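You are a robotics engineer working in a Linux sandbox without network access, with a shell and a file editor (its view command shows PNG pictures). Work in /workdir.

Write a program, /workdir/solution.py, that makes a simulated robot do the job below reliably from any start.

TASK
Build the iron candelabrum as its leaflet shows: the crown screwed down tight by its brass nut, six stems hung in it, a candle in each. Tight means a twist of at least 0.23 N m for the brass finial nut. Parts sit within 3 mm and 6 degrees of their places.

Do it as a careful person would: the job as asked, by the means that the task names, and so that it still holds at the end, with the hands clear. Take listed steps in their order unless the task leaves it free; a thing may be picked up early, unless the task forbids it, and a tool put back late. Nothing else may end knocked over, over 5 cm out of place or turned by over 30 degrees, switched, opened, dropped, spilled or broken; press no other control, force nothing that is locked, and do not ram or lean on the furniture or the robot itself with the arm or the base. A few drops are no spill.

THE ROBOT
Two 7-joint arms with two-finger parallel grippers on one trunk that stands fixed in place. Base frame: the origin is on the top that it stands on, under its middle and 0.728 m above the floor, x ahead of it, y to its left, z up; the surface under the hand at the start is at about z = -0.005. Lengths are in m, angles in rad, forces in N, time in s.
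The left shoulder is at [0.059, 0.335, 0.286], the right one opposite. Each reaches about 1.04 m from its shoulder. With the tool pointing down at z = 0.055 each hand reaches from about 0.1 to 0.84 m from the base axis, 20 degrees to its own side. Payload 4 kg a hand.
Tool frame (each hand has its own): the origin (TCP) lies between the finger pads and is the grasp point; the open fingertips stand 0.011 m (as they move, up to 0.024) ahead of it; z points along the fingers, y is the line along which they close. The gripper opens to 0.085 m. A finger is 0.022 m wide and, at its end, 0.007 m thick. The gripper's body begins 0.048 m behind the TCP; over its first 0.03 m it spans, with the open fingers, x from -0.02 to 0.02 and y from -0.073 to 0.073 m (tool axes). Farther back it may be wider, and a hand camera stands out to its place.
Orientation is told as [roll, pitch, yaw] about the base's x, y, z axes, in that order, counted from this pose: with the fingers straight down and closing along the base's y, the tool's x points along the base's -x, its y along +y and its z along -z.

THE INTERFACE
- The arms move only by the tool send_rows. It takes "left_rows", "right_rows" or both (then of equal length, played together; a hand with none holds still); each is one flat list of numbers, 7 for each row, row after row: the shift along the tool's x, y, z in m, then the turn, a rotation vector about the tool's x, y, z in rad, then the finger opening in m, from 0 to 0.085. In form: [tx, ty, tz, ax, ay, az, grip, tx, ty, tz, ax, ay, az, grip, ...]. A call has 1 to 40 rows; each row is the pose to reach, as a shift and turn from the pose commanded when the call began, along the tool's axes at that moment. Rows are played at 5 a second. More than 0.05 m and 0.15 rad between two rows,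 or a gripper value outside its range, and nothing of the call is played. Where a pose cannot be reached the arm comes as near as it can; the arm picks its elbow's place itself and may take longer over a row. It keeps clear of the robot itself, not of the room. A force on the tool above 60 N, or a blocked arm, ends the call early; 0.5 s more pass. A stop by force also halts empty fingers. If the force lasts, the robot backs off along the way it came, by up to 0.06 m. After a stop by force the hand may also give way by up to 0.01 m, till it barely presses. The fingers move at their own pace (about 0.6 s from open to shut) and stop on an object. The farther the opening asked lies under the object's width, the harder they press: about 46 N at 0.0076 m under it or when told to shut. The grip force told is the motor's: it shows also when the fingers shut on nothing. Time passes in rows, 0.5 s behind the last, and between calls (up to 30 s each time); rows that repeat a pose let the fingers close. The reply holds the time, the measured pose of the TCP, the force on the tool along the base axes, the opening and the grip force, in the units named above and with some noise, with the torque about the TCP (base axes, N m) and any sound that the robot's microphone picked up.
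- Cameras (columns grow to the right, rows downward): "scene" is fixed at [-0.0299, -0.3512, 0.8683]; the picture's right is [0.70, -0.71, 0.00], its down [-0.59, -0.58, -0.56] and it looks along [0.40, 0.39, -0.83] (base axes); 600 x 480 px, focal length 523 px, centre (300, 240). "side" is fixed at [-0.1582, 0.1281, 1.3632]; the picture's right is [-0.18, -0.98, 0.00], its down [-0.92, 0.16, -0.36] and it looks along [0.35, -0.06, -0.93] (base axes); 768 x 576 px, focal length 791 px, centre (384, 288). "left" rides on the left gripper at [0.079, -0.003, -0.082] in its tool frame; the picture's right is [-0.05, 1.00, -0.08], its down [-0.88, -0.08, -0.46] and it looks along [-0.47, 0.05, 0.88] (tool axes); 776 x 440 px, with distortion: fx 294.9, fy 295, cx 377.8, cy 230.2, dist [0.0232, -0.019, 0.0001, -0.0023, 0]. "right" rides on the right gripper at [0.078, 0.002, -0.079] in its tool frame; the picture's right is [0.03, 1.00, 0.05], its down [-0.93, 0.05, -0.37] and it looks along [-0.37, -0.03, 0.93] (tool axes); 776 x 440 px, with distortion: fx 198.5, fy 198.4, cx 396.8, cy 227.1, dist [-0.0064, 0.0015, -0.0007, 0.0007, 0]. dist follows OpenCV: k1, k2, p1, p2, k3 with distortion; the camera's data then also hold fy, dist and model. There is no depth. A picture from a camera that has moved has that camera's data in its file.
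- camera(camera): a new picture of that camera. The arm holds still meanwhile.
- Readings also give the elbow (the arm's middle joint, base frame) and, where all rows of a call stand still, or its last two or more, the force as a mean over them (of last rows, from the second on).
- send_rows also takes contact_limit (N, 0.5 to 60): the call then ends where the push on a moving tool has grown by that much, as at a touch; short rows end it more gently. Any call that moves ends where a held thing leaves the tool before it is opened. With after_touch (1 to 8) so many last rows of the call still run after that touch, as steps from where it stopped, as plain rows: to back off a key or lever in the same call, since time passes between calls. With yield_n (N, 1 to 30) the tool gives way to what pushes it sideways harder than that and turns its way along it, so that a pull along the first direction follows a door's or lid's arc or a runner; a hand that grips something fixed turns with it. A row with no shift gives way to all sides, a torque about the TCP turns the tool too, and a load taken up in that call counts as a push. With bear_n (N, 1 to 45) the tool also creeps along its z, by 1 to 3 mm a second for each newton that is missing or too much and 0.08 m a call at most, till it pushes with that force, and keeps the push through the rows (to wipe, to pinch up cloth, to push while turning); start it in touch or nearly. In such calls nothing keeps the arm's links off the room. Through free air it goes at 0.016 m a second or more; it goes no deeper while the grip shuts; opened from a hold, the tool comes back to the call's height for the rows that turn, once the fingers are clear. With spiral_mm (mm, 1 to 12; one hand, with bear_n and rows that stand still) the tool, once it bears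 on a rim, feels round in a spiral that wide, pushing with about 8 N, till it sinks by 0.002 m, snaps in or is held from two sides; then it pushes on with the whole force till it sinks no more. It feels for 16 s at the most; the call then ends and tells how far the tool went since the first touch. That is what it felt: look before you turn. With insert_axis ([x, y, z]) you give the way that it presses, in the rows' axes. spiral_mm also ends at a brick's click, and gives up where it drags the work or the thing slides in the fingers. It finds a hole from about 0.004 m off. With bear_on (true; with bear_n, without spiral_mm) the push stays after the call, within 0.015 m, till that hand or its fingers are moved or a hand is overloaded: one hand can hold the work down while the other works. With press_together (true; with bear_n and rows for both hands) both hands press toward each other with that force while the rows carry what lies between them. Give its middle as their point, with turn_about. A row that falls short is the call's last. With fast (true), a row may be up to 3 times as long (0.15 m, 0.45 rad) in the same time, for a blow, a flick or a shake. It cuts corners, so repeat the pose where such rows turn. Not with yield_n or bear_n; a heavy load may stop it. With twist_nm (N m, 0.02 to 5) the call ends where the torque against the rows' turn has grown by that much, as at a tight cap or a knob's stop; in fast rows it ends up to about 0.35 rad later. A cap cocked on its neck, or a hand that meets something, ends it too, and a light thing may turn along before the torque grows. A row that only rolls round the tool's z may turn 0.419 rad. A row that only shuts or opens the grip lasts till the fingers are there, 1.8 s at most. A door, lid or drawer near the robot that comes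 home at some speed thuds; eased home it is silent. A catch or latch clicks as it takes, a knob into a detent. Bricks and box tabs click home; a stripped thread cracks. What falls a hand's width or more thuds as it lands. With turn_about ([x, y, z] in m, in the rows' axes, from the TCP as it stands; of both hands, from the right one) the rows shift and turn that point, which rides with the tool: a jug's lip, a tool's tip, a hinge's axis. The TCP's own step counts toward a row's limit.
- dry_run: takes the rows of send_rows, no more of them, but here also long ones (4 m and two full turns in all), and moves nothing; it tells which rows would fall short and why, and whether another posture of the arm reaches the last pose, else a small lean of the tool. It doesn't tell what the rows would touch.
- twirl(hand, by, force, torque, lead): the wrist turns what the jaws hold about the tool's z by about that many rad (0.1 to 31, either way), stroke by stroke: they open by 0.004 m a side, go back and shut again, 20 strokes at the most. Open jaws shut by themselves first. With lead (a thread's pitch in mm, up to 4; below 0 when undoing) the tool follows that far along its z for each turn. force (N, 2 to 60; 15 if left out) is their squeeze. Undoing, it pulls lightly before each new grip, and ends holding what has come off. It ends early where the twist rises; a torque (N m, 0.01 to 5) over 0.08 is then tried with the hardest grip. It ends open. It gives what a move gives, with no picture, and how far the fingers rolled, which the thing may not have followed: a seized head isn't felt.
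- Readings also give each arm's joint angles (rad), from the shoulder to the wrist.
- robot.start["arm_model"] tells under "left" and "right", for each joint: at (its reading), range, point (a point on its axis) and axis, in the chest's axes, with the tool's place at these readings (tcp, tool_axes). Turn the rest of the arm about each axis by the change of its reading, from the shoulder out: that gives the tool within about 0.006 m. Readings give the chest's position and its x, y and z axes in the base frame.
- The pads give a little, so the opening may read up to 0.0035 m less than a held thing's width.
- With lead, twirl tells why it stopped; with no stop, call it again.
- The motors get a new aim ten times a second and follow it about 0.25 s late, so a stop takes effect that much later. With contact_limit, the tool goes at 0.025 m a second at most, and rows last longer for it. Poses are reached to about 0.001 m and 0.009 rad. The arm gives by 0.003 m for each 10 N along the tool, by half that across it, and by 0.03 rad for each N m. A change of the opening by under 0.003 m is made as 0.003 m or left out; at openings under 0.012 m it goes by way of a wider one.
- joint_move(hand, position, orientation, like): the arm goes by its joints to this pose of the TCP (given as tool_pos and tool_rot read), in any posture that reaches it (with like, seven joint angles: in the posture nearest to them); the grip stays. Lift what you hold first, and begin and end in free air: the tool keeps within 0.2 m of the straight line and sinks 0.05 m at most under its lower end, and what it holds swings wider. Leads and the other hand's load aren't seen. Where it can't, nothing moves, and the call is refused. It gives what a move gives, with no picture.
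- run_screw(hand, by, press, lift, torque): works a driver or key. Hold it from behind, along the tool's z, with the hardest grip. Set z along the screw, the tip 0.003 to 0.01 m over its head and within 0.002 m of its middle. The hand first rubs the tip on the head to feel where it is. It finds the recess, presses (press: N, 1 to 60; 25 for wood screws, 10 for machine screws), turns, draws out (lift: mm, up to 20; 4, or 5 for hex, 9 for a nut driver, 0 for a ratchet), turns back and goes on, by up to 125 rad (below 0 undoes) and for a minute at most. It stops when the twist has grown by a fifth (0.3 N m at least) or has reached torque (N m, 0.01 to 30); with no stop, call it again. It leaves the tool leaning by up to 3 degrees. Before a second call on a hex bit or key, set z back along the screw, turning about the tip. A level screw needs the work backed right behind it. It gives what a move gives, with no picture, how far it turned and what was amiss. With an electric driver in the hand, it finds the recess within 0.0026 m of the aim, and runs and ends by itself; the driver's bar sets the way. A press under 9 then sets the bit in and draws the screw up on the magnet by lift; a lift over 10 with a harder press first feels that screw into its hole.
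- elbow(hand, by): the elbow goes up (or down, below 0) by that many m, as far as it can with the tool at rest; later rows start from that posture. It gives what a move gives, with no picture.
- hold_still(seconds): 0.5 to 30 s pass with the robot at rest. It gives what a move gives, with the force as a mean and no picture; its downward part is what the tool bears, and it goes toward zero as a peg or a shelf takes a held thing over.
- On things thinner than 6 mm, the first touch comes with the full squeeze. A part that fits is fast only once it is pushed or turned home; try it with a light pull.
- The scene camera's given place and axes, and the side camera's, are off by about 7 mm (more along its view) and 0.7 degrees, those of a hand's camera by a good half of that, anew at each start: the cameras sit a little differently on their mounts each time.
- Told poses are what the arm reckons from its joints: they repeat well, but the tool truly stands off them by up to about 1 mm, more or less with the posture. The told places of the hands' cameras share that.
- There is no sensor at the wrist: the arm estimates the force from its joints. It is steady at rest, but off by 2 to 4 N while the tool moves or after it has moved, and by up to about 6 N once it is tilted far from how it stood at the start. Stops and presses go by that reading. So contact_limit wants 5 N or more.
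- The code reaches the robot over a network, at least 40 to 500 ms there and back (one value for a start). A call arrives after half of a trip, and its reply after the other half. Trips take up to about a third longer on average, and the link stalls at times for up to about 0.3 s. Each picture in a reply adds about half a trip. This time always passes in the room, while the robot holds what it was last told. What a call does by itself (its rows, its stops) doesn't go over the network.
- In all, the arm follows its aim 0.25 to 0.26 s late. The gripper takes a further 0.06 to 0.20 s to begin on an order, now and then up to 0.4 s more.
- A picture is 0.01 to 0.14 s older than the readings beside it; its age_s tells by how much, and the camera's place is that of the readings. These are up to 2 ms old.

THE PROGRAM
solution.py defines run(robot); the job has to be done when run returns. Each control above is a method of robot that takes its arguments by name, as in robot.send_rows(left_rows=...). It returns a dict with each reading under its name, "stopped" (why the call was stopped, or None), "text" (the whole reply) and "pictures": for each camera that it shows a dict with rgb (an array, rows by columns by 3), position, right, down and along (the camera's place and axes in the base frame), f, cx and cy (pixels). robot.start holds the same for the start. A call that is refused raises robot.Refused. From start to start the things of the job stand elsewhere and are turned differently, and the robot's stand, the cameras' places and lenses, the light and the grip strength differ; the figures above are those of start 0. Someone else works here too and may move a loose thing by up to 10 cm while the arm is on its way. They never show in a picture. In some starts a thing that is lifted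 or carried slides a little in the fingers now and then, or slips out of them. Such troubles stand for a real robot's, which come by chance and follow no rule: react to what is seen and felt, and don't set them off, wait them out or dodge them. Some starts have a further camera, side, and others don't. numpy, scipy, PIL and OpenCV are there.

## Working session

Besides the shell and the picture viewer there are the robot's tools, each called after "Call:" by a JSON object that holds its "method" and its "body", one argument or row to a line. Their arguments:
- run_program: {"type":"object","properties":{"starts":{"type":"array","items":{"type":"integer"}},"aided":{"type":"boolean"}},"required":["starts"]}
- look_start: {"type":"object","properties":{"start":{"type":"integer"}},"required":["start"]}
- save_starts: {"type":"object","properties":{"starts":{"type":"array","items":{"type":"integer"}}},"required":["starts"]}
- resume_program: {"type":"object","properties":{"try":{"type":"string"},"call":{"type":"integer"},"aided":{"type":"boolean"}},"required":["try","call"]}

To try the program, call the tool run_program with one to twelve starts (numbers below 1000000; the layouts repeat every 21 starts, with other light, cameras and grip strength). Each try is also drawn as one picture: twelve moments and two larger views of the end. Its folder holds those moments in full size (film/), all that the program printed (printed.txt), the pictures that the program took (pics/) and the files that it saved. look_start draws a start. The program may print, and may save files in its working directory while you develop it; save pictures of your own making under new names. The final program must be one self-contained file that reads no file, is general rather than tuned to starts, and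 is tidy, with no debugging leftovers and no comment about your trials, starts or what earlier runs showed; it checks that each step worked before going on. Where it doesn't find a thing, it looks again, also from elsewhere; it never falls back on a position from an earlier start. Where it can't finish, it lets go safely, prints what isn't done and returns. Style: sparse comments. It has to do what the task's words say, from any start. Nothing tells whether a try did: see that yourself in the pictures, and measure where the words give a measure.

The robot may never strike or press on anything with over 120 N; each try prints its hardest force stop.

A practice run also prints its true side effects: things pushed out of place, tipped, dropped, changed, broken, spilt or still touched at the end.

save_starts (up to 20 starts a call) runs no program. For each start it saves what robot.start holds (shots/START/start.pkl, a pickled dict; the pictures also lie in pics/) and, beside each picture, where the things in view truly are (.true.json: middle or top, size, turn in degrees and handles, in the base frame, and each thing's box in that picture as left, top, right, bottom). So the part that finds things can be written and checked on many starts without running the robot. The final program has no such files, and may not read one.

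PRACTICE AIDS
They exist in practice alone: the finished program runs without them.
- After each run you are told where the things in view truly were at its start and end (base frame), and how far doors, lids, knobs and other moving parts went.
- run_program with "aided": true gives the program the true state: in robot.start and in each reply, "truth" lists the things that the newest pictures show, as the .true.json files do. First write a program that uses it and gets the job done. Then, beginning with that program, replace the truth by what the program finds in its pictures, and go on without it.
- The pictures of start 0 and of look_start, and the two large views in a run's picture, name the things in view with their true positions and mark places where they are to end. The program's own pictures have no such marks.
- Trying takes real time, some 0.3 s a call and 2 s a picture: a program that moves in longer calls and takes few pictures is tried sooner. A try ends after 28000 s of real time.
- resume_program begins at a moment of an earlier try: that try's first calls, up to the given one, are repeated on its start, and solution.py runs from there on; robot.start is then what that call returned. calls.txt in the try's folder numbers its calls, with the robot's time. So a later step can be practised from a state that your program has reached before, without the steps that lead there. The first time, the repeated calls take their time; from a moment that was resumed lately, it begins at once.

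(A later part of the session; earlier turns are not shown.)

Call:
{"method": "run_program", "body": {
  "starts": [2,0,14],
  "aided": true
}}

```text
start 2: the program ran to its end; ended at 2068 s after 602 calls; force stops 0; side effects: none; picture: runs/015_start2/film.png
truly, at the start (base frame, m): candelabrum foot middle [0.292, -0.224, 0.063], turned 144.0 degrees; iron crown ring middle [0.245, 0.088, 0.007], turned -22.0 degrees; iron candle stem middle [0.377, -0.36, 0.06], turned -86.0 degrees; thin dinner candle middle [0.26, -0.329, 0.043], turned -86.0 degrees; iron candle stem middle [0.381, -0.426, 0.06], turned -86.0 degrees; thin dinner candle middle [0.263, -0.374, 0.043], turned -86.0 degrees; iron candle stem middle [0.386, -0.491, 0.06], turned -86.0 degrees; thin dinner candle middle [0.266, -0.42, 0.043], turned -86.0 degrees; iron candle stem middle [0.442, -0.356, 0.06], turned -86.0 degrees; thin dinner candle middle [0.269, -0.465, 0.043], turned -86.0 degrees; iron candle stem middle [0.447, -0.422, 0.06], turned -86.0 degrees; thin dinner candle middle [0.272, -0.511, 0.043], turned -86.0 degrees; iron candle stem middle [0.451, -0.487, 0.06], turned -86.0 degrees; thin dinner candle middle [0.275, -0.556, 0.043], turned -86.0 degrees; brass finial nut middle [0.233, -0.049, 0.009], turned -10.0 degrees; candelabrum leaflet middle [0.494, -0.08, 0.114], turned -86.0 degrees
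truly, at the end (base frame, m): candelabrum foot middle [0.283, -0.212, 0.063], turned 107.0 degrees; iron crown ring middle [0.282, -0.212, 0.121], turned -34.0 degrees; iron candle stem middle [0.369, -0.27, 0.101], turned -94.0 degrees; thin dinner candle middle [0.26, -0.329, 0.043], turned -86.0 degrees; iron candle stem middle [0.196, -0.153, 0.101], turned -79.0 degrees; thin dinner candle middle [0.272, -0.317, 0.177], turned -121.0 degrees; iron candle stem middle [0.274, -0.317, 0.101], turned -47.0 degrees; thin dinner candle middle [0.392, -0.28, 0.037], turned -13.0 degrees; iron candle stem middle [0.376, -0.166, 0.101], turned -35.0 degrees; thin dinner candle middle [0.269, -0.465, 0.043], turned -86.0 degrees; iron candle stem middle [0.29, -0.107, 0.101], turned 8.0 degrees; thin dinner candle middle [0.272, -0.511, 0.043], turned -86.0 degrees; iron candle stem middle [0.188, -0.258, 0.101], turned -150.0 degrees; thin dinner candle middle [0.275, -0.556, 0.043], turned -86.0 degrees; brass finial nut middle [0.283, -0.212, 0.14], turned 41.0 degrees; oak stave middle [0.153, 0.516, 0.088], turned -86.0 degrees

start 0: the program ran to its end; ended at 1053 s after 425 calls; force stops 0; side effects: none; picture: runs/015_start0/film.png
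truly, at the start (base frame, m): candelabrum foot middle [0.346, 0.125, 0.068], turned 40.0 degrees; iron crown ring middle [0.246, 0.43, 0.008], turned -88.0 degrees; iron candle stem middle [0.38, -0.032, 0.065], turned -84.0 degrees; thin dinner candle middle [0.247, -0.003, 0.046], turned -84.0 degrees; iron candle stem middle [0.387, -0.101, 0.065], turned -84.0 degrees; thin dinner candle middle [0.252, -0.051, 0.046], turned -84.0 degrees; iron candle stem middle [0.394, -0.17, 0.065], turned -84.0 degrees; thin dinner candle middle [0.257, -0.099, 0.046], turned -84.0 degrees; iron candle stem middle [0.449, -0.024, 0.065], turned -84.0 degrees; thin dinner candle middle [0.262, -0.147, 0.046], turned -84.0 degrees; iron candle stem middle [0.456, -0.094, 0.065], turned -84.0 degrees; thin dinner candle middle [0.267, -0.195, 0.046], turned -84.0 degrees; iron candle stem middle [0.553, -0.141, 0.012], turned 133.0 degrees; thin dinner candle middle [0.272, -0.243, 0.046], turned -84.0 degrees; brass finial nut middle [0.18, 0.217, 0.01], turned 121.0 degrees; candelabrum leaflet middle [0.538, 0.282, 0.118], turned -80.0 degrees
truly, at the end (base frame, m): candelabrum foot middle [0.346, 0.125, 0.068], turned 40.0 degrees; iron crown ring middle [0.346, 0.126, 0.129], turned -120.0 degrees; iron candle stem middle [0.458, 0.125, 0.109], turned -15.0 degrees; thin dinner candle middle [0.291, 0.03, 0.188], turned -105.0 degrees; iron candle stem middle [0.291, 0.03, 0.109], turned -45.0 degrees; thin dinner candle middle [0.235, 0.125, 0.188], turned -75.0 degrees; iron candle stem middle [0.291, 0.222, 0.109], turned 0.0 degrees; thin dinner candle middle [0.401, 0.029, 0.188], turned -30.0 degrees; iron candle stem middle [0.402, 0.221, 0.109], turned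 -15.0 degrees; thin dinner candle middle [0.457, 0.125, 0.188], turned -45.0 degrees; iron candle stem middle [0.235, 0.126, 0.109], turned -120.0 degrees; thin dinner candle middle [0.402, 0.221, 0.188], turned -30.0 degrees; iron candle stem middle [0.402, 0.029, 0.109], turned 121.0 degrees; thin dinner candle middle [0.291, 0.222, 0.188], turned -30.0 degrees; brass finial nut middle [0.346, 0.125, 0.149], turned 58.0 degrees; candelabrum leaflet middle [0.538, 0.282, 0.118], turned -80.0 degrees

start 14: the program ran to its end; ended at 325 s after 136 calls; force stops 0; side effects: cb finial is still touched; picture: runs/015_start14/film.png
truly, at the start (base frame, m): candelabrum foot middle [0.333, 0.028, 0.061], turned 8.0 degrees; iron crown ring middle [0.329, 0.368, 0.005], turned -74.0 degrees; iron candle stem middle [0.338, -0.112, 0.058], turned -94.0 degrees; thin dinner candle middle [0.217, -0.066, 0.04], turned -94.0 degrees; iron candle stem middle [0.333, -0.177, 0.058], turned -94.0 degrees; thin dinner candle middle [0.214, -0.111, 0.04], turned -94.0 degrees; iron candle stem middle [0.329, -0.242, 0.058], turned -94.0 degrees; thin dinner candle middle [0.211, -0.156, 0.04], turned -94.0 degrees; iron candle stem middle [0.403, -0.116, 0.058], turned -94.0 degrees; thin dinner candle middle [0.208, -0.201, 0.04], turned -94.0 degrees; iron candle stem middle [0.472, -0.17, 0.009], turned -136.0 degrees; thin dinner candle middle [0.205, -0.246, 0.04], turned -94.0 degrees; iron candle stem middle [0.535, -0.24, 0.009], turned -29.0 degrees; thin dinner candle middle [0.202, -0.291, 0.04], turned -94.0 degrees; brass finial nut middle [0.129, 0.177, 0.007], turned -29.0 degrees; opened merlot bottle middle [0.454, -0.375, 0.147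], turned -15.0 degrees
truly, at the end (base frame, m): candelabrum foot middle [0.305, 0.107, 0.061], turned 5.0 degrees; iron crown ring middle [0.304, 0.108, 0.118], turned 60.0 degrees; iron candle stem middle [0.338, -0.112, 0.058], turned -94.0 degrees; thin dinner candle middle [0.217, -0.066, 0.04], turned -94.0 degrees; iron candle stem middle [0.333, -0.177, 0.058], turned -94.0 degrees; thin dinner candle middle [0.214, -0.111, 0.04], turned -94.0 degrees; iron candle stem middle [0.329, -0.242, 0.058], turned -94.0 degrees; thin dinner candle middle [0.211, -0.156, 0.04], turned -94.0 degrees; iron candle stem middle [0.403, -0.116, 0.058], turned -94.0 degrees; thin dinner candle middle [0.208, -0.201, 0.04], turned -94.0 degrees; iron candle stem middle [0.472, -0.17, 0.009], turned -136.0 degrees; thin dinner candle middle [0.205, -0.246, 0.04], turned -94.0 degrees; iron candle stem middle [0.535, -0.24, 0.009], turned -29.0 degrees; thin dinner candle middle [0.202, -0.291, 0.04], turned -94.0 degrees; brass finial nut middle [0.013, -0.603, 0.439], turned -9.0 degrees; wide cask hoop middle [0.283, 0.637, 0.001], turned -94.0 degrees
```

```bash
cd /workdir && sed -n '/STEP at call 47/,$p' runs/015_start0/printed.txt | cut -c1-190 | head -150
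```

```text
STEP at call 47 t92 cpu29 [0, 0, 0, 0]
 GRASP crown [245.6 430.1 -4.7] t0.0 right cost 3.3 lean 0 w3/21 way [0.0 0.0 110.0]
    #48 send_ r t106 [521.1 -67.1 257.5] F [ 0. -1. -1.] w21.7
    #49 joint r t115 [210.8 365.0 99.5] F [ 1. -3.  0.] w21.7
   see crown [245.5 429.7 -5.2] t0.0 moved [-0.1 -0.4 -0.5] m0.75 n1   TRUE [0.5 0.3 -0.2] t0
    #51 send_ r t118 [211.7 364.1 58.1] F [-0. -2.  1.] w21.7 contact_limit=8
   see crown [245.5 429.7 -5.3] t0.0 moved [-0.0 -0.0 -0.1] m0.76 n2   TRUE [0.5 0.3 -0.1] t0
    #53 send_ r t120 [211.4 364.4 24.3] F [ 1. -1. -0.] w21.7 contact_limit=8
    #54 send_ r t122 [211.2 364.3 24.0] F [ 0. -2. -0.] w1.5
    #55 send_ r t126 [211.6 363.5 133.2] F [-0. -2. -7.] w1.9
   held crown [245.4 429.1 104.6] t0.9 slid [-1.0 0.1 -0.8] m 0.78 0.78 0.78  TRUE [0.5 0.7 -0.0] t1
    #57 joint r t132 [281.6 86.3 198.0] F [ 1.  0. -8.] w1.9
 INSERT crown [345.3 124.3 115.5] t0.0 right cost 0.7 lean 0 w2/20 way [0.0 0.0 29.4]
   held crown [345.4 122.8 168.6] t0.4 slid [1.3 0.7 1.9] m 0.73 0.73 0.73  TRUE [0.5 0.2 0.0] t0
   see foot [345.4 123.9 -4.5] t0.0 moved [0.1 -0.4 0.2] m0.65 n1   TRUE [0.6 1.1 -0.3] t0
    #59 send_ r t134 [281.2 86.9 180.5] F [-0. -1. -6.] w1.9
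   held crown [345.0 123.3 151.9] t0.2 slid [-0.1 0.3 -0.3] m 0.72 0.72 0.72  TRUE [0.1 0.7 -0.3] t0
   see foot [345.2 123.7 -4.5] t0.0 moved [-0.1 -0.2 -0.0] m0.68 n1   TRUE [0.8 1.3 -0.3] t0
    #61 send_ r t136 [282.0 87.6 172.1] F [ 0.  0. -6.] w1.9
    #62 send_ r t137 [281.7 87.2 173.5] F [ 1. -1. -6.] w1.9
    #63 send_ r t138 [281.2 86.7 172.5] F [ 2. -1. -7.] w1.9
    #64 send_ r t142 [281.7 88.2 144.5] F [-0. -2. -6.] w1.5 contact_limit=6 !stopped in row 17 (right hand): TOUCH
   inserted, off [0.1 0.9 0.1]
    #65 send_ r t143 [281.6 88.2 144.6] F [ 2. -0. -0.] w20.1
    #66 send_ r t146 [280.7 87.9 219.6] F [ 1. -0.  0.] w20.1
   see crown [345.3 125.1 115.4] t0.0 moved [0.1 1.4 -0.3] m0.72 n1   TRUE [0.7 0.9 0.2] t0
STEP at call 67 t146 cpu31 [1, 0, 0, 0]
 GRASP nut [189.6 197.3 10.9] t89.8 right cost 2.2 lean 15 w31/45 way [0.0 0.0 110.0]
    #68 send_ r t149 [280.7 87.9 219.4] F [ 1. -0.  0.] w45.0
    #69 joint r t158 [204.2 220.9 159.9] F [ 2. -2. -2.] w45.0
    #70 joint r t160 [203.9 220.3 99.0] F [ 1. -1. -0.] w45.0
   see nut [190.4 196.9 10.6] t90.1 moved [0.8 -0.4 -0.2] m0.53 n1   TRUE [0.4 0.4 -0.6] t90
    #72 send_ r t163 [195.2 215.4 59.5] F [ 2. -1.  0.] w45.0 contact_limit=8
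   see nut [190.3 196.6 10.3] t90.3 moved [-0.2 -0.3 -0.4] m0.57 n2   TRUE [0.5 0.7 -0.1] t90
    #74 send_ r t165 [187.8 210.5 27.0] F [ 1. -1.  0.] w45.0 contact_limit=8
    #75 send_ r t167 [188.0 210.6 27.2] F [ 1. -1.  0.] w30.7
    #76 send_ r t170 [188.4 210.9 136.7] F [-0. -3. -5.] w30.7
   held nut [191.0 196.6 119.7] t90.4 slid [-0.4 -0.1 0.1] m 0.65 0.65 0.64  TRUE [0.8 0.7 0.4] t90
    #78 joint r t175 [302.3 373.4 86.7] F [-1. -1. -2.] w30.7
 LAY nut [287.9 367.6 10.7] t90.0 right cost 11.3 lean 18 w31/47 way [0.0 0.0 60.0]
   held nut [288.5 367.8 70.2] t89.9 slid [-0.0 -0.3 -0.2] m 0.68 0.68 0.68  TRUE [0.6 0.3 0.8] t90
    #80 send_ r t177 [301.1 373.7 52.8] F [-1. -1. -2.] w30.7
    #81 send_ r t180 [301.5 373.9 26.5] F [-0.  0.  1.] w30.7 contact_limit=5 !stopped in row 12 (right hand): TOUCH
    #82 send_ r t182 [301.9 373.1 26.5] F [-1.  0. -0.] w47.7
    #83 send_ r t184 [318.7 356.2 97.4] F [ 0. -0.  0.] w47.7
   see nut [291.1 364.1 10.6] t90.1 moved [3.4 -4.2 -0.1] m0.60 n1   TRUE [-0.0 0.0 -0.5] t90
STEP at call 84 t184 cpu33 [1, 0, 0, 0]
 GRASP nut [291.1 364.1 10.6] t90.1 left cost 3.7 lean 45 w31/49 way [0.0 0.0 110.0]
    #85 send_ l t188 [14.3 596.1 455.8] F [ 3.  1. -1.] w49.3
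    #86 joint r t192 [526.2 -167.4 473.9] F [-0. -1. -3.] w47.7
    #87 joint r t195 [362.4 -565.4 466.2] F [ 0. -1. -1.] w47.7
    #88 joint r t198 [14.5 -595.6 456.2] F [ 1. -0. -2.] w47.7
    #89 joint l t202 [220.4 630.1 260.4] F [ 1. -1.  0.] w49.3
    #90 joint l t207 [347.9 420.3 75.5] F [ 2. -0.  2.] w49.3
   see nut [291.2 364.2 10.7] t90.1 moved [0.2 0.1 0.1] m0.61 n1   TRUE [-0.4 0.1 -0.7] t90
    #92 send_ l t210 [327.7 400.4 47.2] F [ 4. -2.  1.] w49.3 contact_limit=8
   see nut [291.5 364.3 11.0] t90.1 moved [0.2 0.0 0.3] m0.63 n2   TRUE [-0.5 0.0 -1.0] t90
    #94 send_ l t213 [310.4 383.2 23.0] F [ 2. -1.  2.] w49.3 contact_limit=8
    #95 send_ l t214 [310.5 383.2 23.0] F [ 2. -1.  2.] w30.4
    #96 send_ l t218 [310.3 382.8 132.9] F [ 3. -2. -1.] w30.4
   held nut [291.4 363.8 121.3] t90.2 slid [0.1 -0.2 -0.2] m 0.58 0.58 0.58  TRUE [-0.3 0.4 -1.2] t90
    #98 joint l t225 [268.4 -41.4 318.2] F [ 5. -2.  1.] w30.4
    #99 joint l t233 [123.0 -138.6 82.1] F [ 5. -2. -0.] w30.4
 LAY nut [120.3 -149.9 -4.7] t0.0 left cost 8.2 lean 44 w30/41 way [0.0 0.0 60.0]
   held nut [119.8 -149.8 55.3] t0.2 slid [0.0 0.0 0.0] m 0.00 0.00 0.00  TRUE [0.2 -1.1 -0.7] t0
    #101 send_ l t235 [124.8 -138.1 46.9] F [ 4. -2.  0.] w30.4
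    #102 send_ l t238 [122.8 -139.6 21.7] F [ 5. -1.  3.] w30.4 contact_limit=5 !stopped in row 11 (left hand): TOUCH
    #103 send_ l t239 [122.8 -139.6 21.6] F [ 5. -1.  2.] w41.8
    #104 send_ l t242 [127.7 -120.4 94.6] F [ 2. -2.  0.] w41.8
   see nut [119.6 -151.6 -5.1] t0.0 moved [0.1 -0.6 -0.4] m0.71 n1   TRUE [0.4 -0.4 -0.4] t0
STEP at call 105 t242 cpu36 [1, 0, 0, 0]
 GRASP nut [119.6 -151.6 -5.1] t0.0 left cost 1.8 lean 0 w31/49 way [0.0 0.0 110.0]
    #106 send_ l t244 [127.8 -120.5 94.4] F [ 2. -2.  0.] w48.7
    #107 joint l t250 [-9.4 -118.4 344.6] F [ 1. -3.  0.] w48.7
    #108 joint l t253 [119.2 -151.2 97.3] F [1. 1. 1.] w48.7
   see nut [119.6 -152.1 -5.1] t0.0 moved [-0.0 -0.5 -0.0] m0.58 n1   TRUE [0.4 0.1 -0.3] t0
    #110 send_ l t256 [120.0 -152.1 56.1] F [ 0. -0.  2.] w48.7 contact_limit=8
   see nut [119.6 -152.0 -4.8] t0.0 moved [0.0 0.1 0.3] m0.60 n2   TRUE [0.4 0.0 -0.6] t0
    #112 send_ l t258 [119.9 -152.3 23.0] F [1. 0. 2.] w48.7 contact_limit=8
    #113 send_ l t260 [119.9 -152.4 23.2] F [1. 0. 2.] w30.4
    #114 send_ l t264 [119.6 -152.2 133.1] F [ 1.  1. -3.] w30.4
   held nut [119.1 -151.9 105.3] t0.2 slid [0.2 0.4 -0.2] m 0.63 0.63 0.63  TRUE [0.8 1.0 -0.7] t0
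    #116 joint l t267 [275.7 -31.5 232.5] F [ 1.  0. -3.] w30.4
    #117 joint l t269 [345.4 125.7 198.4] F [ 1. -1. -2.] w30.4
 INSERT nut [345.3 125.1 126.7] t0.0 left cost 2.7 lean 0 w30/42 way [0.0 0.0 18.1]
   held nut [345.4 125.5 170.8] t0.1 slid [0.4 -0.1 -0.2] m 0.55 0.55 0.55  TRUE [-0.3 0.4 -1.3] t0
   see crown [345.8 125.0 115.9] t0.0 moved [0.5 -0.0 0.5] m0.72 n1   TRUE [0.2 1.0 -0.3] t0
    #119 send_ l t271 [346.1 124.9 178.7] F [ 1. -0. -1.] w30.4
   held nut [346.2 124.9 151.4] t0.1 slid [0.1 -0.2 -0.3] m 0.58 0.57 0.58  TRUE [-0.2 1.1 -0.8] t0
   see crown [346.0 125.2 115.7] t0.0 moved [0.2 0.1 -0.2] m0.70 n1   TRUE [0.0 0.8 -0.1] t0
    #121 send_ l t272 [346.0 124.8 171.8] F [1. 0. 0.] w30.4
    #122 send_ l t274 [346.4 124.0 164.0] F [2. 1. 1.] w30.4 contact_limit=6 !stopped in row 7 (left hand): TOUCH
   inserted, off [0.5 -1.2 9.7]
    #123 twirl l t338 [346.1 124.1 161.4] F [ 1.  0. -0.] w45.6 !fingers rolled: 13.998 !strokes: 6
    #124 twirl l t401 [345.3 124.7 158.0] F [ 0.  0. -0.] w45.6 !fingers rolled: 13.998 !strokes: 6
    #125 twirl l t462 [346.0 123.9 155.9] F [1. 0. 0.] w45.6 !fingers rolled: 13.614 !strokes: 5
    #126 twirl l t498 [346.1 124.9 155.2] F [ 0.  1. -1.] w45.6 !fingers rolled: 3.351 !strokes: 4 !stopped: the twist at the wrist rose to the torque asked for
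    #127 send_ l t500 [346.1 124.8 155.2] F [ 0.  1. -1.] w42.5
    #128 send_ l t502 [345.6 124.2 231.1] F [-0.  2. -1.] w42.5
   see nut [345.8 124.1 127.2] t0.0 moved [-0.2 -1.1 0.2] m0.62 n1   TRUE [0.2 0.9 -0.7] t0
STEP at call 129 t502 cpu38 [1, 1, 0, 0]
 GRASP stem [377.8 -31.8 10.2] t0.5 left cost 1.3 lean 0 w25/43 way [0.7 -0.1 81.5]
    #130 send_ l t504 [345.5 124.3 230.9] F [-0.  2. -1.] w42.5
    #131 joint l t507 [379.5 -32.2 201.5] F [0. 1. 0.] w42.5
   see stem [377.8 -32.5 10.1] t0.7 moved [-0.0 -0.7 -0.1] m0.60 n1   TRUE [1.5 0.6 -0.5] t0
    #133 send_ l t510 [379.8 -32.2 160.3] F [1. 1. 2.] w42.5 contact_limit=8
   see stem [377.5 -32.6 9.7] t0.9 moved [-0.3 -0.0 -0.4] m0.61 n2   TRUE [1.6 0.6 -0.1] t0
    #135 send_ l t513 [379.1 -32.7 126.6] F [ 1. -0.  1.] w42.5 contact_limit=8
    #136 send_ l t514 [379.2 -32.7 126.8] F [ 1. -1.  1.] w24.5
    #137 send_ l t518 [379.8 -32.8 208.4] F [ 0.  0. -2.] w24.5
    #138 send_ l t519 [379.9 -33.3 234.8] F [ 1. -0. -2.] w24.5
   held stem [379.6 -32.5 117.7] t0.3 slid [-0.6 -0.9 -0.0] m 0.57 0.58 0.57  TRUE [0.2 0.8 -0.2] t0
    #140 joint l t522 [427.3 43.3 317.1] F [ 0. -2. -3.] w24.5
    #141 joint l t524 [457.4 125.4 277.5] F [-0. -1. -1.] w24.5
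 INSERT stem [456.9 125.0 53.6] t0.0 left cost 1.0 lean 0 w24/42 way [0.0 0.0 81.5]
   held stem [456.7 125.0 160.6] t0.4 slid [-0.2 0.5 -0.1] m 0.52 0.52 0.52  TRUE [0.3 0.6 0.0] t0
   see crown [345.8 125.2 116.0] t0.0 moved [-0.2 0.0 0.3] m0.73 n1   TRUE [0.2 0.8 -0.4] t0
    #143 send_ l t526 [456.8 124.6 258.7] F [-0. -1.  1.] w24.5
   held stem [457.2 125.5 141.7] t0.4 slid [0.2 -0.6 0.1] m 0.53 0.55 0.47  TRUE [0.2 0.8 -0.1] t1
   see crown [345.9 125.3 115.9] t0.0 moved [0.0 0.1 -0.0] m0.74 n1   TRUE [0.1 0.7 -0.3] t0
    #145 send_ l t528 [457.5 124.2 251.1] F [-0. -1.  1.] w24.5
    #146 send_ l t529 [456.6 124.9 251.7] F [ 1. -2. -1.] w24.5
    #147 send_ l t534 [457.7 124.8 170.0] F [1. 0. 2.] w24.5 contact_limit=6 !stopped in row 23 (left hand): TOUCH
   inserted, off [1.1 0.2 -0.8]
    #148 send_ l t536 [457.7 124.8 170.0] F [2. 0. 1.] w43.1
    #149 send_ l t538 [457.7 124.9 245.6] F [ 0. -0. -1.] w43.1
   see stem [457.6 126.3 54.2] t0.8 moved [0.8 1.1 0.3] m0.65 n1   TRUE [-0.8 -0.6 -0.6] t0
STEP at call 150 t538 cpu40 [1, 1, 1, 0]
 GRASP stem [448.5 -24.7 10.0] t0.3 left cost 1.0 lean 0 w25/43 way [-0.4 0.1 81.5]
    #151 send_ l t540 [457.7 124.9 245.4] F [ 0. -0. -1.] w43.1
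    #152 joint l t542 [447.4 -24.8 200.9] F [0. 2. 0.] w43.1
   see stem [448.7 -24.0 9.9] t0.5 moved [0.2 0.7 -0.1] m0.60 n1   TRUE [0.3 0.4 -0.3] t0
    #154 send_ l t545 [448.8 -24.7 160.8] F [ 0. -0.  1.] w43.1 contact_limit=8
   see stem [448.7 -22.6 10.1] t1.2 moved [-0.0 1.4 0.2] m0.65 n2   TRUE [0.2 -0.2 -0.5] t0
    #156 send_ l t548 [448.5 -25.2 126.7] F [-0. -0.  1.] w43.1 contact_limit=8
    #157 send_ l t549 [448.3 -25.5 126.8] F [-0.  0.  1.] w25.7
    #158 send_ l t552 [448.7 -25.1 208.4] F [ 0. -2. -2.] w25.7
    #159 send_ l t554 [448.1 -25.5 234.4] F [ 0.  2. -4.] w25.7
   held stem [447.9 -24.7 117.7] t0.5 slid [0.0 1.4 -0.1] m 0.62 0.60 0.59  TRUE [0.7 0.1 -0.1] t0
    #161 joint l t556 [445.6 106.1 324.5] F [ 1. -0. -3.] w25.7
    #162 joint l t558 [401.2 221.1 278.0] F [ 1. -0. -2.] w25.7
 INSERT stem [401.5 221.3 53.8] t0.0 left cost 1.1 lean 0 w26/44 way [0.0 0.0 81.5]
   held stem [401.5 221.3 161.0] t0.2 slid [-0.2 0.0 0.3] m 0.59 0.59 0.59  TRUE [0.6 0.6 -0.4] t1
   see crown [345.2 125.5 115.5] t0.0 moved [-0.6 0.2 -0.4] m0.64 n1   TRUE [0.8 0.5 0.1] t0
    #164 send_ l t560 [400.8 220.7 257.8] F [ 0. -1.  0.] w25.7
   held stem [400.3 222.1 141.2] t0.3 slid [0.4 -0.3 -0.4] m 0.55 0.56 0.56  TRUE [0.6 0.2 -0.6] t1
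   see crown [345.2 125.7 115.6] t0.0 moved [-0.0 0.1 0.1] m0.68 n1   TRUE [0.8 0.3 -0.0] t0
    #166 send_ l t562 [400.6 220.8 250.6] F [ 1. -0.  0.] w25.7
    #167 send_ l t567 [401.9 220.4 170.1] F [ 1. -0.  1.] w25.7 contact_limit=6 !stopped in row 23 (left hand): TOUCH
   inserted, off [0.7 -0.0 -0.0]
```

View /workdir/runs/015_start0/film.png

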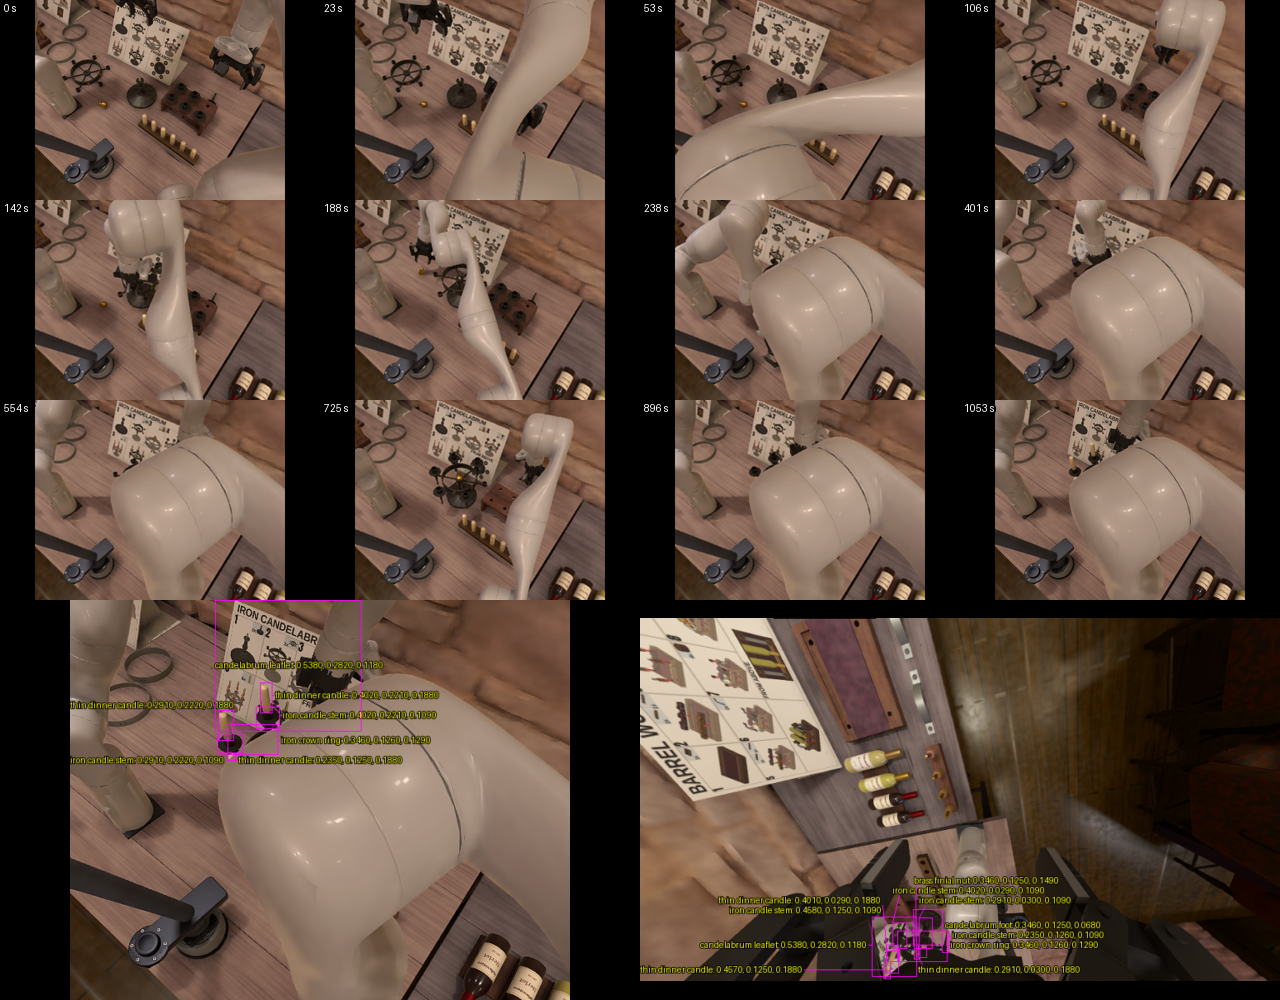

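```bash
cd /workdir && sed -n '/STEP at call 47/,$p' runs/015_start14/printed.txt | cut -c1-190 | grep -v 'joint\|^ *$' | awk '!/#[0-9]+ send_/ || /!/' | head -90
```

```text
(no output)
```

```bash
cd /workdir && cat > dev/brief.sh <<'E'
#!/bin/bash
# brief.sh run : only the notable lines
for d in /workdir/runs/$1*; do echo "== $d"; grep -v '^ *$' $d/printed.txt | grep -v '^    #.*!stopped in row [0-9]* ([a-z]* hand): TOUCH$' | awk '(/^    #/ && (!/!/ || /twirl/ && !/stopped|heard/)) || (/^   see/ && !/NOT SEEN/) || /^   held|^   inserted|^     [a-z]* \[/ && !/missing/ {next} {print}' | cut -c1-${2:-170}; done
E
chmod +x dev/brief.sh; dev/brief.sh 015_start2 | head -120
```

```text
== /workdir/runs/015_start2
 FOUND 
     strip [267.0 -442.1 -5.5] t0.0 m0.61 missing ['nut', 'stem', 'candle'] hints []
 FOUND missing ['nut', 'stem', 'candle'] hints []
 FOUND 
     candle [259.2 -329.0 0.1] t0.1 m0.48 missing [] hints []
STEP at call 47 t110 cpu26 [0, 0, 0, 0]
 GRASP crown [244.7 87.8 -6.2] t0.0 right cost 1.4 lean 0 w3/21 way [0.0 0.0 110.0]
 INSERT crown [291.9 -223.9 107.3] t0.0 right cost 0.5 lean 0 w2/20 way [0.0 0.0 27.9]
STEP at call 66 t157 cpu28 [1, 0, 0, 0]
 GRASP nut [212.0 -45.7 8.8] t91.0 left cost 3.0 lean 31 w29/41 way [0.0 0.0 110.0]
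the left arm did not get there: it found no way there; nothing moved
 FOUND missing [] hints []
STEP at call 92 t229 cpu35 [1, 0, 0, 0]
 INSERT nut [291.8 -224.0 118.6] t0.0 left cost 4.5 lean 59 w29/39 way [-0.0 -0.0 17.3]
    #99 twirl l t282 [314.6 -199.3 160.1] F [-1.  0.  0.] w0.0 !fingers rolled: 0.0 !strokes: 0 !stopped: the grip shut on nothing
the nut did not come tight
 FOUND missing [] hints []
STEP at call 111 t315 cpu38 [1, 1, 0, 0]
 GRASP nut [292.4 -226.2 122.9] t0.0 left cost 1.7 lean 0 w29/44 way [-0.0 -0.0 17.3]
    #121 twirl l t504 [292.5 -223.8 146.6] F [ 2. -2.  1.] w42.5 !fingers rolled: 8.029 !strokes: 5 !stopped: the twist at the wrist rose to the torque asked for
STEP at call 124 t508 cpu38 [1, 1, 0, 0]
 GRASP stem [376.7 -360.7 8.2] t0.2 right cost 1.7 lean 0 w24/42 way [0.2 0.2 77.1]
 INSERT stem [397.1 -218.9 49.4] t0.0 right cost 1.0 lean 0 w23/41 way [-0.0 -0.0 77.1]
STEP at call 147 t558 cpu41 [1, 1, 1, 0]
 GRASP stem [442.6 -356.7 7.9] t0.4 right cost 1.1 lean 0 w24/42 way [-0.1 0.5 77.1]
 INSERT stem [339.4 -131.4 49.4] t0.0 right cost 1.1 lean 0 w23/41 way [-0.0 -0.0 77.1]
STEP at call 167 t594 cpu42 [1, 1, 2, 0]
 GRASP stem [380.8 -425.5 8.7] t0.0 right cost 1.5 lean 29 w24/42 way [-0.0 -0.0 77.1]
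 INSERT stem [187.5 -230.2 49.3] t0.0 right cost 1.6 lean 29 w24/42 way [-0.0 -0.0 77.1]
STEP at call 189 t633 cpu44 [1, 1, 3, 0]
 GRASP stem [446.1 -420.8 8.6] t0.3 right cost 1.2 lean 0 w24/42 way [0.2 -0.4 77.1]
 INSERT stem [235.0 -137.5 49.5] t0.0 right cost 3.3 lean 0 w23/41 way [-0.0 -0.0 77.1]
STEP at call 209 t672 cpu47 [1, 1, 4, 0]
 GRASP stem [384.7 -491.0 8.5] t0.3 right cost 1.3 lean 0 w24/42 way [0.3 0.1 77.1]
 INSERT stem [349.2 -312.6 49.4] t0.0 right cost 3.5 lean 0 w24/42 way [-0.0 -0.0 77.1]
STEP at call 228 t709 cpu49 [1, 1, 5, 0]
 GRASP stem [450.2 -486.3 8.4] t0.3 right cost 1.5 lean 29 w24/42 way [0.4 -0.3 77.1]
 INSERT stem [244.7 -317.7 49.4] t0.0 right cost 3.0 lean 31 w23/41 way [-0.0 -0.0 77.1]
STEP at call 247 t746 cpu52 [1, 1, 6, 0]
 GRASP candle [263.1 -374.4 -0.1] t0.2 right cost 2.7 lean 15 w18/31 way [0.0 -0.1 24.1]
 INSERT candle [348.8 -311.9 133.8] t0.5 right cost 0.4 lean 13 w18/36 way [0.0 0.2 24.1]
STEP at call 269 t785 cpu53 [1, 1, 6, 1]
 GRASP candle [265.4 -420.3 -0.2] t0.3 right cost 1.9 lean 30 w18/32 way [-0.0 0.1 24.1]
 INSERT candle [244.4 -317.9 133.4] t0.7 right cost 0.6 lean 30 w18/36 way [0.3 0.1 24.1]
the candle is stuck above its seat
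   see nut [290.8 -225.6 124.6] t0.0 moved [1.6 3.1 -1.1] m0.25 n4 NOT SEEN  TRUE [1.2 1.6 -5.8] t0
 FOUND 
     nut [292.1 -223.7 119.2] t0.0 m0.43 missing [] hints []
STEP at call 303 t868 cpu59 [1, 1, 6, 1]
 INSERT candle [244.7 -317.3 133.9] t0.2 right cost 0.7 lean 30 w18/36 way [-0.0 -0.1 24.1]
the candle is stuck above its seat
 FOUND missing [] hints []
STEP at call 326 t924 cpu62 [1, 1, 6, 1]
 INSERT candle [396.8 -219.2 133.8] t0.2 right cost 0.5 lean 21 w18/36 way [0.0 -0.1 24.1]
    #335 send_ r t957 [390.4 -269.7 168.0] F [ 1. -0.  0.] w18.0 bear_n=6 spiral_mm=4 !the right tool went since the first touch: [-0.0075, -0.0537, -0.0612]
    #337 send_ r t960 [390.2 -269.6 165.8] F [ 1. -1.  1.] w35.7 !heard: thud
   see candle [397.0 -218.9 134.1] t0.0 moved [0.8 2.8 -0.3] m0.24 n1 NOT SEEN  TRUE [-47.0 -93.1 -1.2] t1
the candle did not stay where it was put
   see candle [396.9 -218.5 134.0] t0.0 moved [0.9 0.5 -0.9] m0.14 n5 NOT SEEN  TRUE [-46.9 -93.5 -1.1] t1
 FOUND missing ['candle'] hints ['[262.1 -373.0 29.4]']
 FOUND missing ['candle'] hints []
 FOUND missing ['candle'] hints []
   see candle [350.8 -313.2 135.9] t1.0 moved [1.8 0.1 0.5] m0.28 n2 NOT SEEN  TRUE [-0.3 0.6 -3.0] t1
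 FOUND missing ['candle'] hints []
   see stem [349.6 -311.4 49.5] t0.9 moved [-2.7 0.7 -1.2] m0.24 n4 NOT SEEN  TRUE [-37.6 -15.9 15.2] t13
 FOUND missing ['stem', 'candle'] hints ['[349.8 -313.0 77.7]']
   see foot [292.4 -224.8 -5.0] t0.0 moved [0.6 2.1 1.6] m0.16 n4 NOT SEEN  TRUE [-13.4 -12.2 -0.7] t0
   see crown [292.4 -224.8 108.4] t0.0 moved [1.9 -1.1 0.3] m0.14 n4 NOT SEEN  TRUE [-13.4 -13.2 -0.0] t0
   see nut [292.5 -224.0 119.2] t0.0 moved [-0.5 0.3 -0.9] m0.17 n4 NOT SEEN  TRUE [-13.4 -13.0 -0.4] t0
   see stem [396.2 -218.0 49.5] t0.7 moved [-4.4 -3.4 0.8] m0.14 n4 NOT SEEN  TRUE [-16.5 -44.4 -0.8] t0
   see stem [341.3 -131.9 48.7] t0.9 moved [-2.5 -0.4 0.3] m0.12 n4 NOT SEEN  TRUE [11.4 -31.2 -0.0] t0
   see stem [187.5 -229.5 49.5] t0.3 moved [-2.6 -2.2 0.0] m0.19 n2 NOT SEEN  TRUE [-9.6 17.7 -0.8] t0
   see stem [236.0 -136.6 49.3] t0.7 moved [6.8 0.2 0.0] m0.15 n2 NOT SEEN  TRUE [15.6 -0.4 -0.6] t0
   see stem [242.6 -315.6 49.8] t2.6 moved [-0.6 2.5 1.5] m0.15 n4 NOT SEEN  TRUE [-36.5 5.0 -1.1] t0
 FOUND 
     stem [187.6 -229.2 49.6] t0.5 m0.46 missing ['stem', 'candle'] hints ['[244.6 -317.1 77.9]']
   see foot [291.9 -223.8 -5.1] t0.0 moved [-1.7 4.9 -0.1] m0.14 n3 NOT SEEN  TRUE [-12.9 -13.2 -0.5] t0
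   see crown [292.1 -224.5 108.2] t0.0 moved [-1.4 -0.7 0.1] m0.14 n4 NOT SEEN  TRUE [-13.1 -13.5 0.1] t0
   see nut [292.3 -223.8 118.9] t0.0 moved [-1.7 3.6 -0.8] m0.16 n4 NOT SEEN  TRUE [-13.3 -13.2 -0.1] t0
   see stem [396.2 -220.1 49.4] t0.7 moved [2.8 -0.3 0.0] m0.15 n3 NOT SEEN  TRUE [-16.6 -43.5 -0.7] t0
   see stem [338.8 -131.8 49.2] t0.7 moved [-0.5 0.9 -1.0] m0.14 n3 NOT SEEN  TRUE [12.6 -31.4 -0.4] t0
   see stem [187.6 -229.2 49.6] t0.5 moved [0.3 -2.7 1.0] m0.16 n4 NOT SEEN  TRUE [-9.7 17.6 -0.9] t0
 FOUND 
     foot [291.9 -223.8 -5.1] t0.0 m0.41 missing ['crown', 'nut', 'stem', 'candle'] hints ['[292.2 -224.6 136.4]']
   see stem [235.6 -136.7 49.4] t0.2 moved [1.5 0.9 -0.1] m0.15 n3 NOT SEEN  TRUE [15.6 -0.4 -0.7] t0
 FOUND missing ['crown', 'nut', 'stem', 'candle'] hints ['[292.1 -224.5 136.5]']
STEP at call 482 t1528 cpu217 [0, 0, 0, 0]
   see foot [291.9 -223.8 -5.1] t0.0 moved [-0.4 -0.6 0.1] m0.14 n5 NOT SEEN  TRUE [-12.9 -13.2 -0.5] t0
 FOUND missing ['foot', 'crown', 'nut', 'stem', 'candle'] hints ['[278.3 -236.9 22.3]']
 FOUND missing ['foot', 'crown', 'nut', 'stem', 'candle'] hints ['[278.6 -237.0 22.3]']
 FOUND missing ['foot', 'crown', 'nut', 'stem', 'candle'] hints ['[278.6 -237.0 22.3]', '[259.9 -374.5 30.2]']
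 FOUND missing ['foot', 'crown', 'nut', 'stem', 'candle'] hints ['[278.8 -237.2 22.3]']
 FOUND missing ['foot', 'crown', 'nut', 'stem', 'candle'] hints ['[279.0 -237.1 22.4]']
 FOUND 
     foot [403.6 388.5 -5.8] t0.0 m0.45 missing ['crown', 'nut', 'stem', 'candle'] hints []
STEP at call 602 t2067 cpu386 [0, 0, 0, 0]
Not done: 1 x crown not in place; 1 x nut not in place; 6 x stem not in place; 6 x candle not in place
END t2067 cpu386 calls 602 pics 195
```

```bash
cd /workdir && sed -n '/STEP at call/,$p' runs/015_start14/printed.txt | cut -c1-190 | grep -v '^ *$' | head -130
```

```text
STEP at call 48 t103 cpu30 [0, 0, 0, 0]
 GRASP crown [330.3 368.5 -7.8] t0.0 right cost 1.4 lean 0 w3/21 way [0.0 0.0 110.0]
    #49 send_ r t118 [438.8 -114.2 248.2] F [-0. -1.  1.] w20.7
    #50 joint r t122 [313.6 301.5 96.0] F [ 1. -1.  0.] w20.7
   see crown [329.4 368.3 -8.0] t0.0 moved [-0.9 -0.2 -0.2] m0.71 n1   TRUE [-0.4 -0.3 0.5] t0
    #52 send_ r t125 [312.0 301.1 54.6] F [ 1.  0. -0.] w20.7 contact_limit=8
   see crown [329.4 368.3 -8.0] t0.0 moved [0.0 -0.0 0.1] m0.72 n2   TRUE [-0.4 -0.3 0.5] t0
    #54 send_ r t127 [313.7 301.1 21.1] F [-0. -0.  1.] w20.7 contact_limit=8
    #55 send_ r t129 [313.4 301.1 21.3] F [-2.  0.  2.] w1.7
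    #56 send_ r t133 [313.1 300.9 131.3] F [ 1.  2. -5.] w1.7
   held crown [328.6 367.5 100.8] t0.8 slid [-0.2 0.7 1.0] m 0.76 0.76 0.76  TRUE [-0.6 0.3 0.7] t1
    #58 joint r t137 [274.1 -7.3 187.8] F [ 1.  1. -4.] w1.7
 INSERT crown [333.8 27.8 104.7] t0.0 right cost 0.6 lean 0 w2/20 way [0.0 0.0 27.7]
   held crown [333.3 28.5 158.9] t0.3 slid [-0.1 -0.4 -0.8] m 0.72 0.72 0.72  TRUE [-0.3 -0.4 0.5] t0
   see foot [333.8 27.8 -7.8] t0.0 moved [0.2 2.0 0.0] m0.15 n1 NOT SEEN  TRUE [-28.8 79.2 0.7] t0
the foot is not where it was
    #60 send_ r t138 [274.9 -7.6 187.4] F [ 0.  0. -4.] w1.7
    #61 joint r t146 [233.0 -13.3 461.0] F [-0. -0. -5.] w1.7
    #62 joint r t152 [205.9 -16.7 261.1] F [ 1.  0. -2.] w1.7
    #64 joint r t159 [234.0 -56.9 488.2] F [-0.  1. -7.] w1.7
    #65 joint r t166 [280.6 -80.0 260.5] F [ 1.  1. -3.] w1.7
    #67 joint r t170 [358.6 -11.1 256.1] F [-2. -1. -4.] w1.7
    #69 joint r t175 [318.9 46.5 261.6] F [-0. -0. -4.] w1.7
    #71 joint r t180 [259.2 67.0 258.4] F [-1.  1. -4.] w1.7
   see foot [333.8 27.8 -7.8] t0.0 moved [1.2 0.6 0.3] m0.12 n5 NOT SEEN  TRUE [-28.8 79.2 0.7] t0
   see rack [366.4 -179.2 -7.3] t0.0 moved [0.2 -0.1 0.5] m0.54 n2  
   see strip [210.5 -178.8 -7.7] t0.0 moved [0.1 -0.0 0.1] m0.74 n2  
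   see nut [109.6 182.1 6.6] t90.3 moved [-0.3 -1.0 0.3] m0.30 n2   TRUE [-0.9 0.4 0.5] t90
   see stem [332.8 -177.9 6.1] t0.8 moved [-0.1 -1.1 -0.2] m0.52 n4   TRUE [-0.2 0.3 0.0] t0
   see stem [402.6 -116.1 6.2] t0.2 moved [-0.6 0.8 -0.2] m0.44 n4   TRUE [0.3 0.2 -0.0] t0
   see stem [337.6 -112.3 6.2] t0.2 moved [0.1 -0.6 -0.0] m0.60 n5   TRUE [0.2 0.2 -0.0] t0
   see candle [205.9 -246.5 -1.4] t0.1 moved [-0.2 -0.4 1.5] m0.32 n2   TRUE [-0.9 0.4 -1.3] t0
   see candle [209.4 -201.2 -2.4] t1.2 moved [-0.0 -0.2 0.2] m0.35 n2   TRUE [-0.5 0.5 -0.3] t0
   see candle [211.4 -155.8 -1.9] t0.5 moved [-0.6 -0.1 0.6] m0.56 n4   TRUE [-0.8 0.1 -0.8] t0
   see candle [214.8 -111.5 -1.8] t0.2 moved [0.0 -0.2 0.5] m0.51 n5   TRUE [-1.0 0.5 -1.0] t0
   see candle [217.7 -66.3 -1.8] t0.1 moved [0.1 -0.3 0.3] m0.49 n5   TRUE [-0.7 0.3 -1.0] t0
 FOUND 
     foot [305.0 107.0 -7.5] t0.0 m0.64 missing [] hints []
STEP at call 72 t180 cpu35 [0, 0, 0, 0]
    #73 joint r t184 [364.8 143.1 187.6] F [-1. -0. -3.] w1.7
 INSERT crown [305.0 107.0 105.0] t0.0 right cost 0.2 lean 0 w2/20 way [0.0 0.0 27.7]
   held crown [305.8 108.7 150.5] t0.7 slid [1.1 0.9 8.2] m 0.30 0.72 0.73  TRUE [0.3 0.5 1.0] t1
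   see foot [305.0 107.2 -7.7] t0.0 moved [-0.0 0.2 -0.2] m0.62 n1   TRUE [-0.0 -0.2 0.6] t0
    #75 send_ r t186 [363.9 141.7 174.7] F [-1.  0. -3.] w1.7
   held crown [304.9 106.7 138.8] t0.2 slid [-0.6 -0.0 -0.6] m 0.72 0.72 0.72  TRUE [0.2 0.4 0.7] t0
   see foot [305.1 107.0 -7.7] t0.0 moved [0.1 -0.1 -0.1] m0.63 n1   TRUE [-0.1 -0.0 0.6] t0
    #77 send_ r t187 [364.5 141.8 167.7] F [ 0.  1. -1.] w1.7
    #78 send_ r t191 [364.5 142.5 139.4] F [0. 1. 4.] w1.7 contact_limit=6
   inserted, off [-0.1 0.3 -0.4]
    #79 send_ r t194 [364.5 142.5 139.2] F [ 1. -2.  1.] w19.9
    #80 send_ r t196 [362.6 141.5 210.6] F [-1.  2. -1.] w19.9
   see crown [304.3 107.6 104.8] t0.0 moved [-0.8 0.6 0.1] m0.72 n1   TRUE [-0.3 0.4 0.7] t0
STEP at call 81 t196 cpu35 [1, 0, 0, 0]
 GRASP nut [109.6 182.1 6.6] t90.3 right cost 0.9 lean 0 w29/47 way [0.0 0.0 110.0]
    #82 send_ r t200 [362.6 141.5 210.3] F [-1.  2. -1.] w46.8
    #83 joint r t202 [122.4 178.6 158.6] F [1. 1. 1.] w46.8
    #84 joint r t203 [123.2 178.8 97.8] F [ 0. -0.  1.] w46.8
   see nut [109.2 182.7 6.4] t90.2 moved [-0.4 0.6 -0.2] m0.47 n1   TRUE [-0.4 0.1 0.6] t90
    #86 send_ r t206 [122.5 178.6 57.7] F [0. 0. 3.] w46.8 contact_limit=8
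   see nut [109.2 182.6 6.3] t90.1 moved [0.0 -0.1 -0.1] m0.51 n2   TRUE [-0.4 0.2 0.7] t90
    #88 send_ r t208 [121.8 178.8 22.9] F [-1.  0.  0.] w46.8 contact_limit=8
    #89 send_ r t210 [121.8 178.7 22.8] F [-1.  0.  1.] w28.8
    #90 send_ r t213 [122.2 179.0 132.9] F [-1.  1. -1.] w28.8
   held nut [109.4 182.6 116.8] t90.2 slid [0.2 -0.1 -0.4] m 0.50 0.51 0.51  TRUE [-0.6 0.1 0.3] t90
    #92 joint r t216 [340.9 138.3 374.5] F [-2.  1. -2.] w28.8
    #93 joint r t220 [421.6 169.7 459.9] F [-0.  1. -2.] w28.8
    #94 joint r t222 [341.6 316.3 171.1] F [-1. -2.  4.] w0.0 !heard: thud !stopped (right hand): the held thing left the tool
the nut slipped out of the right hand
    #95 send_ r t225 [341.9 321.1 192.8] F [-0.  1.  1.] w84.8
    #96 joint r t228 [459.4 -50.3 233.0] F [0. 1. 1.] w84.8
    #97 joint r t231 [319.5 -354.5 307.0] F [-1. -1.  2.] w84.8
    #98 joint r t237 [14.0 -596.0 455.8] F [2. 1. 1.] w84.8
    #99 joint l t240 [377.3 393.1 246.7] F [0. 1. 2.] w85.1
    #101 joint l t248 [332.8 405.3 245.6] F [ 1. -0.  2.] w85.1
    #103 joint l t251 [274.4 373.7 246.0] F [1. 1. 0.] w85.1
    #105 joint l t257 [284.2 172.2 203.5] F [ 1.  1. -1.] w85.1
    #107 joint l t261 [414.3 223.3 231.4] F [1. 0. 1.] w85.1
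   see crown [304.5 108.0 105.9] t0.0 moved [0.2 0.4 1.1] m0.67 n5   TRUE [-0.5 0.0 -0.4] t0
 FOUND 
     nut [367.1 371.9 13.0] t115.2 m0.67 missing [] hints []
STEP at call 108 t261 cpu43 [1, 0, 0, 0]
 GRASP nut [367.1 371.9 13.0] t115.2 right cost 2.9 lean 25 w29/47 way [0.0 0.0 110.0]
    #109 send_ r t266 [14.5 -596.0 455.6] F [2. 1. 0.] w46.8
    #110 joint l t270 [309.4 556.4 349.8] F [ 0. -1.  1.] w85.1
    #111 joint l t274 [14.3 596.4 455.5] F [1. 1. 1.] w85.1
    #112 joint r t277 [366.6 -579.8 639.6] F [-1.  1. -2.] w46.8
    #113 joint r t280 [442.3 -181.8 873.2] F [-0.  1. -0.] w46.8
    #114 joint r t283 [581.3 136.2 529.4] F [1. 2. 2.] w46.8
    #115 joint r t286 [315.1 367.0 89.9] F [-0.  1.  1.] w46.8
   see nut [366.5 371.9 12.6] t115.4 moved [-0.6 -0.0 -0.3] m0.49 n1   TRUE [0.4 -0.3 0.4] t115
    #117 send_ r t288 [334.3 368.6 52.4] F [-2.  1.  2.] w46.8 contact_limit=8
   see nut [367.2 372.1 12.2] t115.7 moved [0.6 0.2 -0.5] m0.57 n2   TRUE [-0.3 -0.4 0.9] t115
    #119 send_ r t291 [347.2 371.0 22.4] F [0. 0. 1.] w46.8 contact_limit=8
    #120 send_ r t292 [347.0 370.7 22.4] F [-1.  2.  1.] w28.8
    #121 send_ r t296 [347.1 370.8 132.0] F [ 1.  2. -2.] w28.8
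   held nut [367.5 372.6 121.8] t115.7 slid [-0.2 -0.1 0.1] m 0.59 0.59 0.59  TRUE [-0.6 0.2 1.3] t115
the right arm did not get there: it found no way there; nothing moved
    #124 joint r t298 [278.5 315.2 254.9] F [-0.  1. -2.] w28.8
    #126 joint r t302 [336.3 282.1 253.7] F [-1.  1.  0.] w28.8
    #128 joint r t309 [402.4 223.8 212.6] F [-2.  1. -0.] w28.8
    #130 joint r t313 [477.7 -152.5 312.7] F [ 1.  3. -1.] w28.8
    #131 joint r t315 [286.9 -457.8 414.4] F [ 2.  2. -1.] w28.8
    #132 joint r t319 [14.1 -596.0 455.5] F [ 0.  0. -1.] w28.8
    #133 joint l t323 [411.2 407.4 250.9] F [1. 0. 1.] w85.1
    #135 joint l t325 [316.2 448.2 248.0] F [1. 0. 1.] w85.1
   see crown [304.3 108.0 105.1] t0.0 moved [-0.1 0.0 -0.8] m0.67 n2   TRUE [-0.3 -0.0 0.4] t0
 FOUND missing [] hints []
STEP at call 136 t325 cpu48 [1, 0, 0, 0]
no way to put the nut there
STEP at call 136 t325 cpu48 [1, 0, 0, 0]
no way to put the nut there
STEP at call 136 t325 cpu48 [1, 0, 0, 0]
no way to put the nut there
Not done: 1 x nut not in place; 6 x stem not in place; 6 x candle not in place; the nut is not tight
END t325 cpu49 calls 136 pics 50
```

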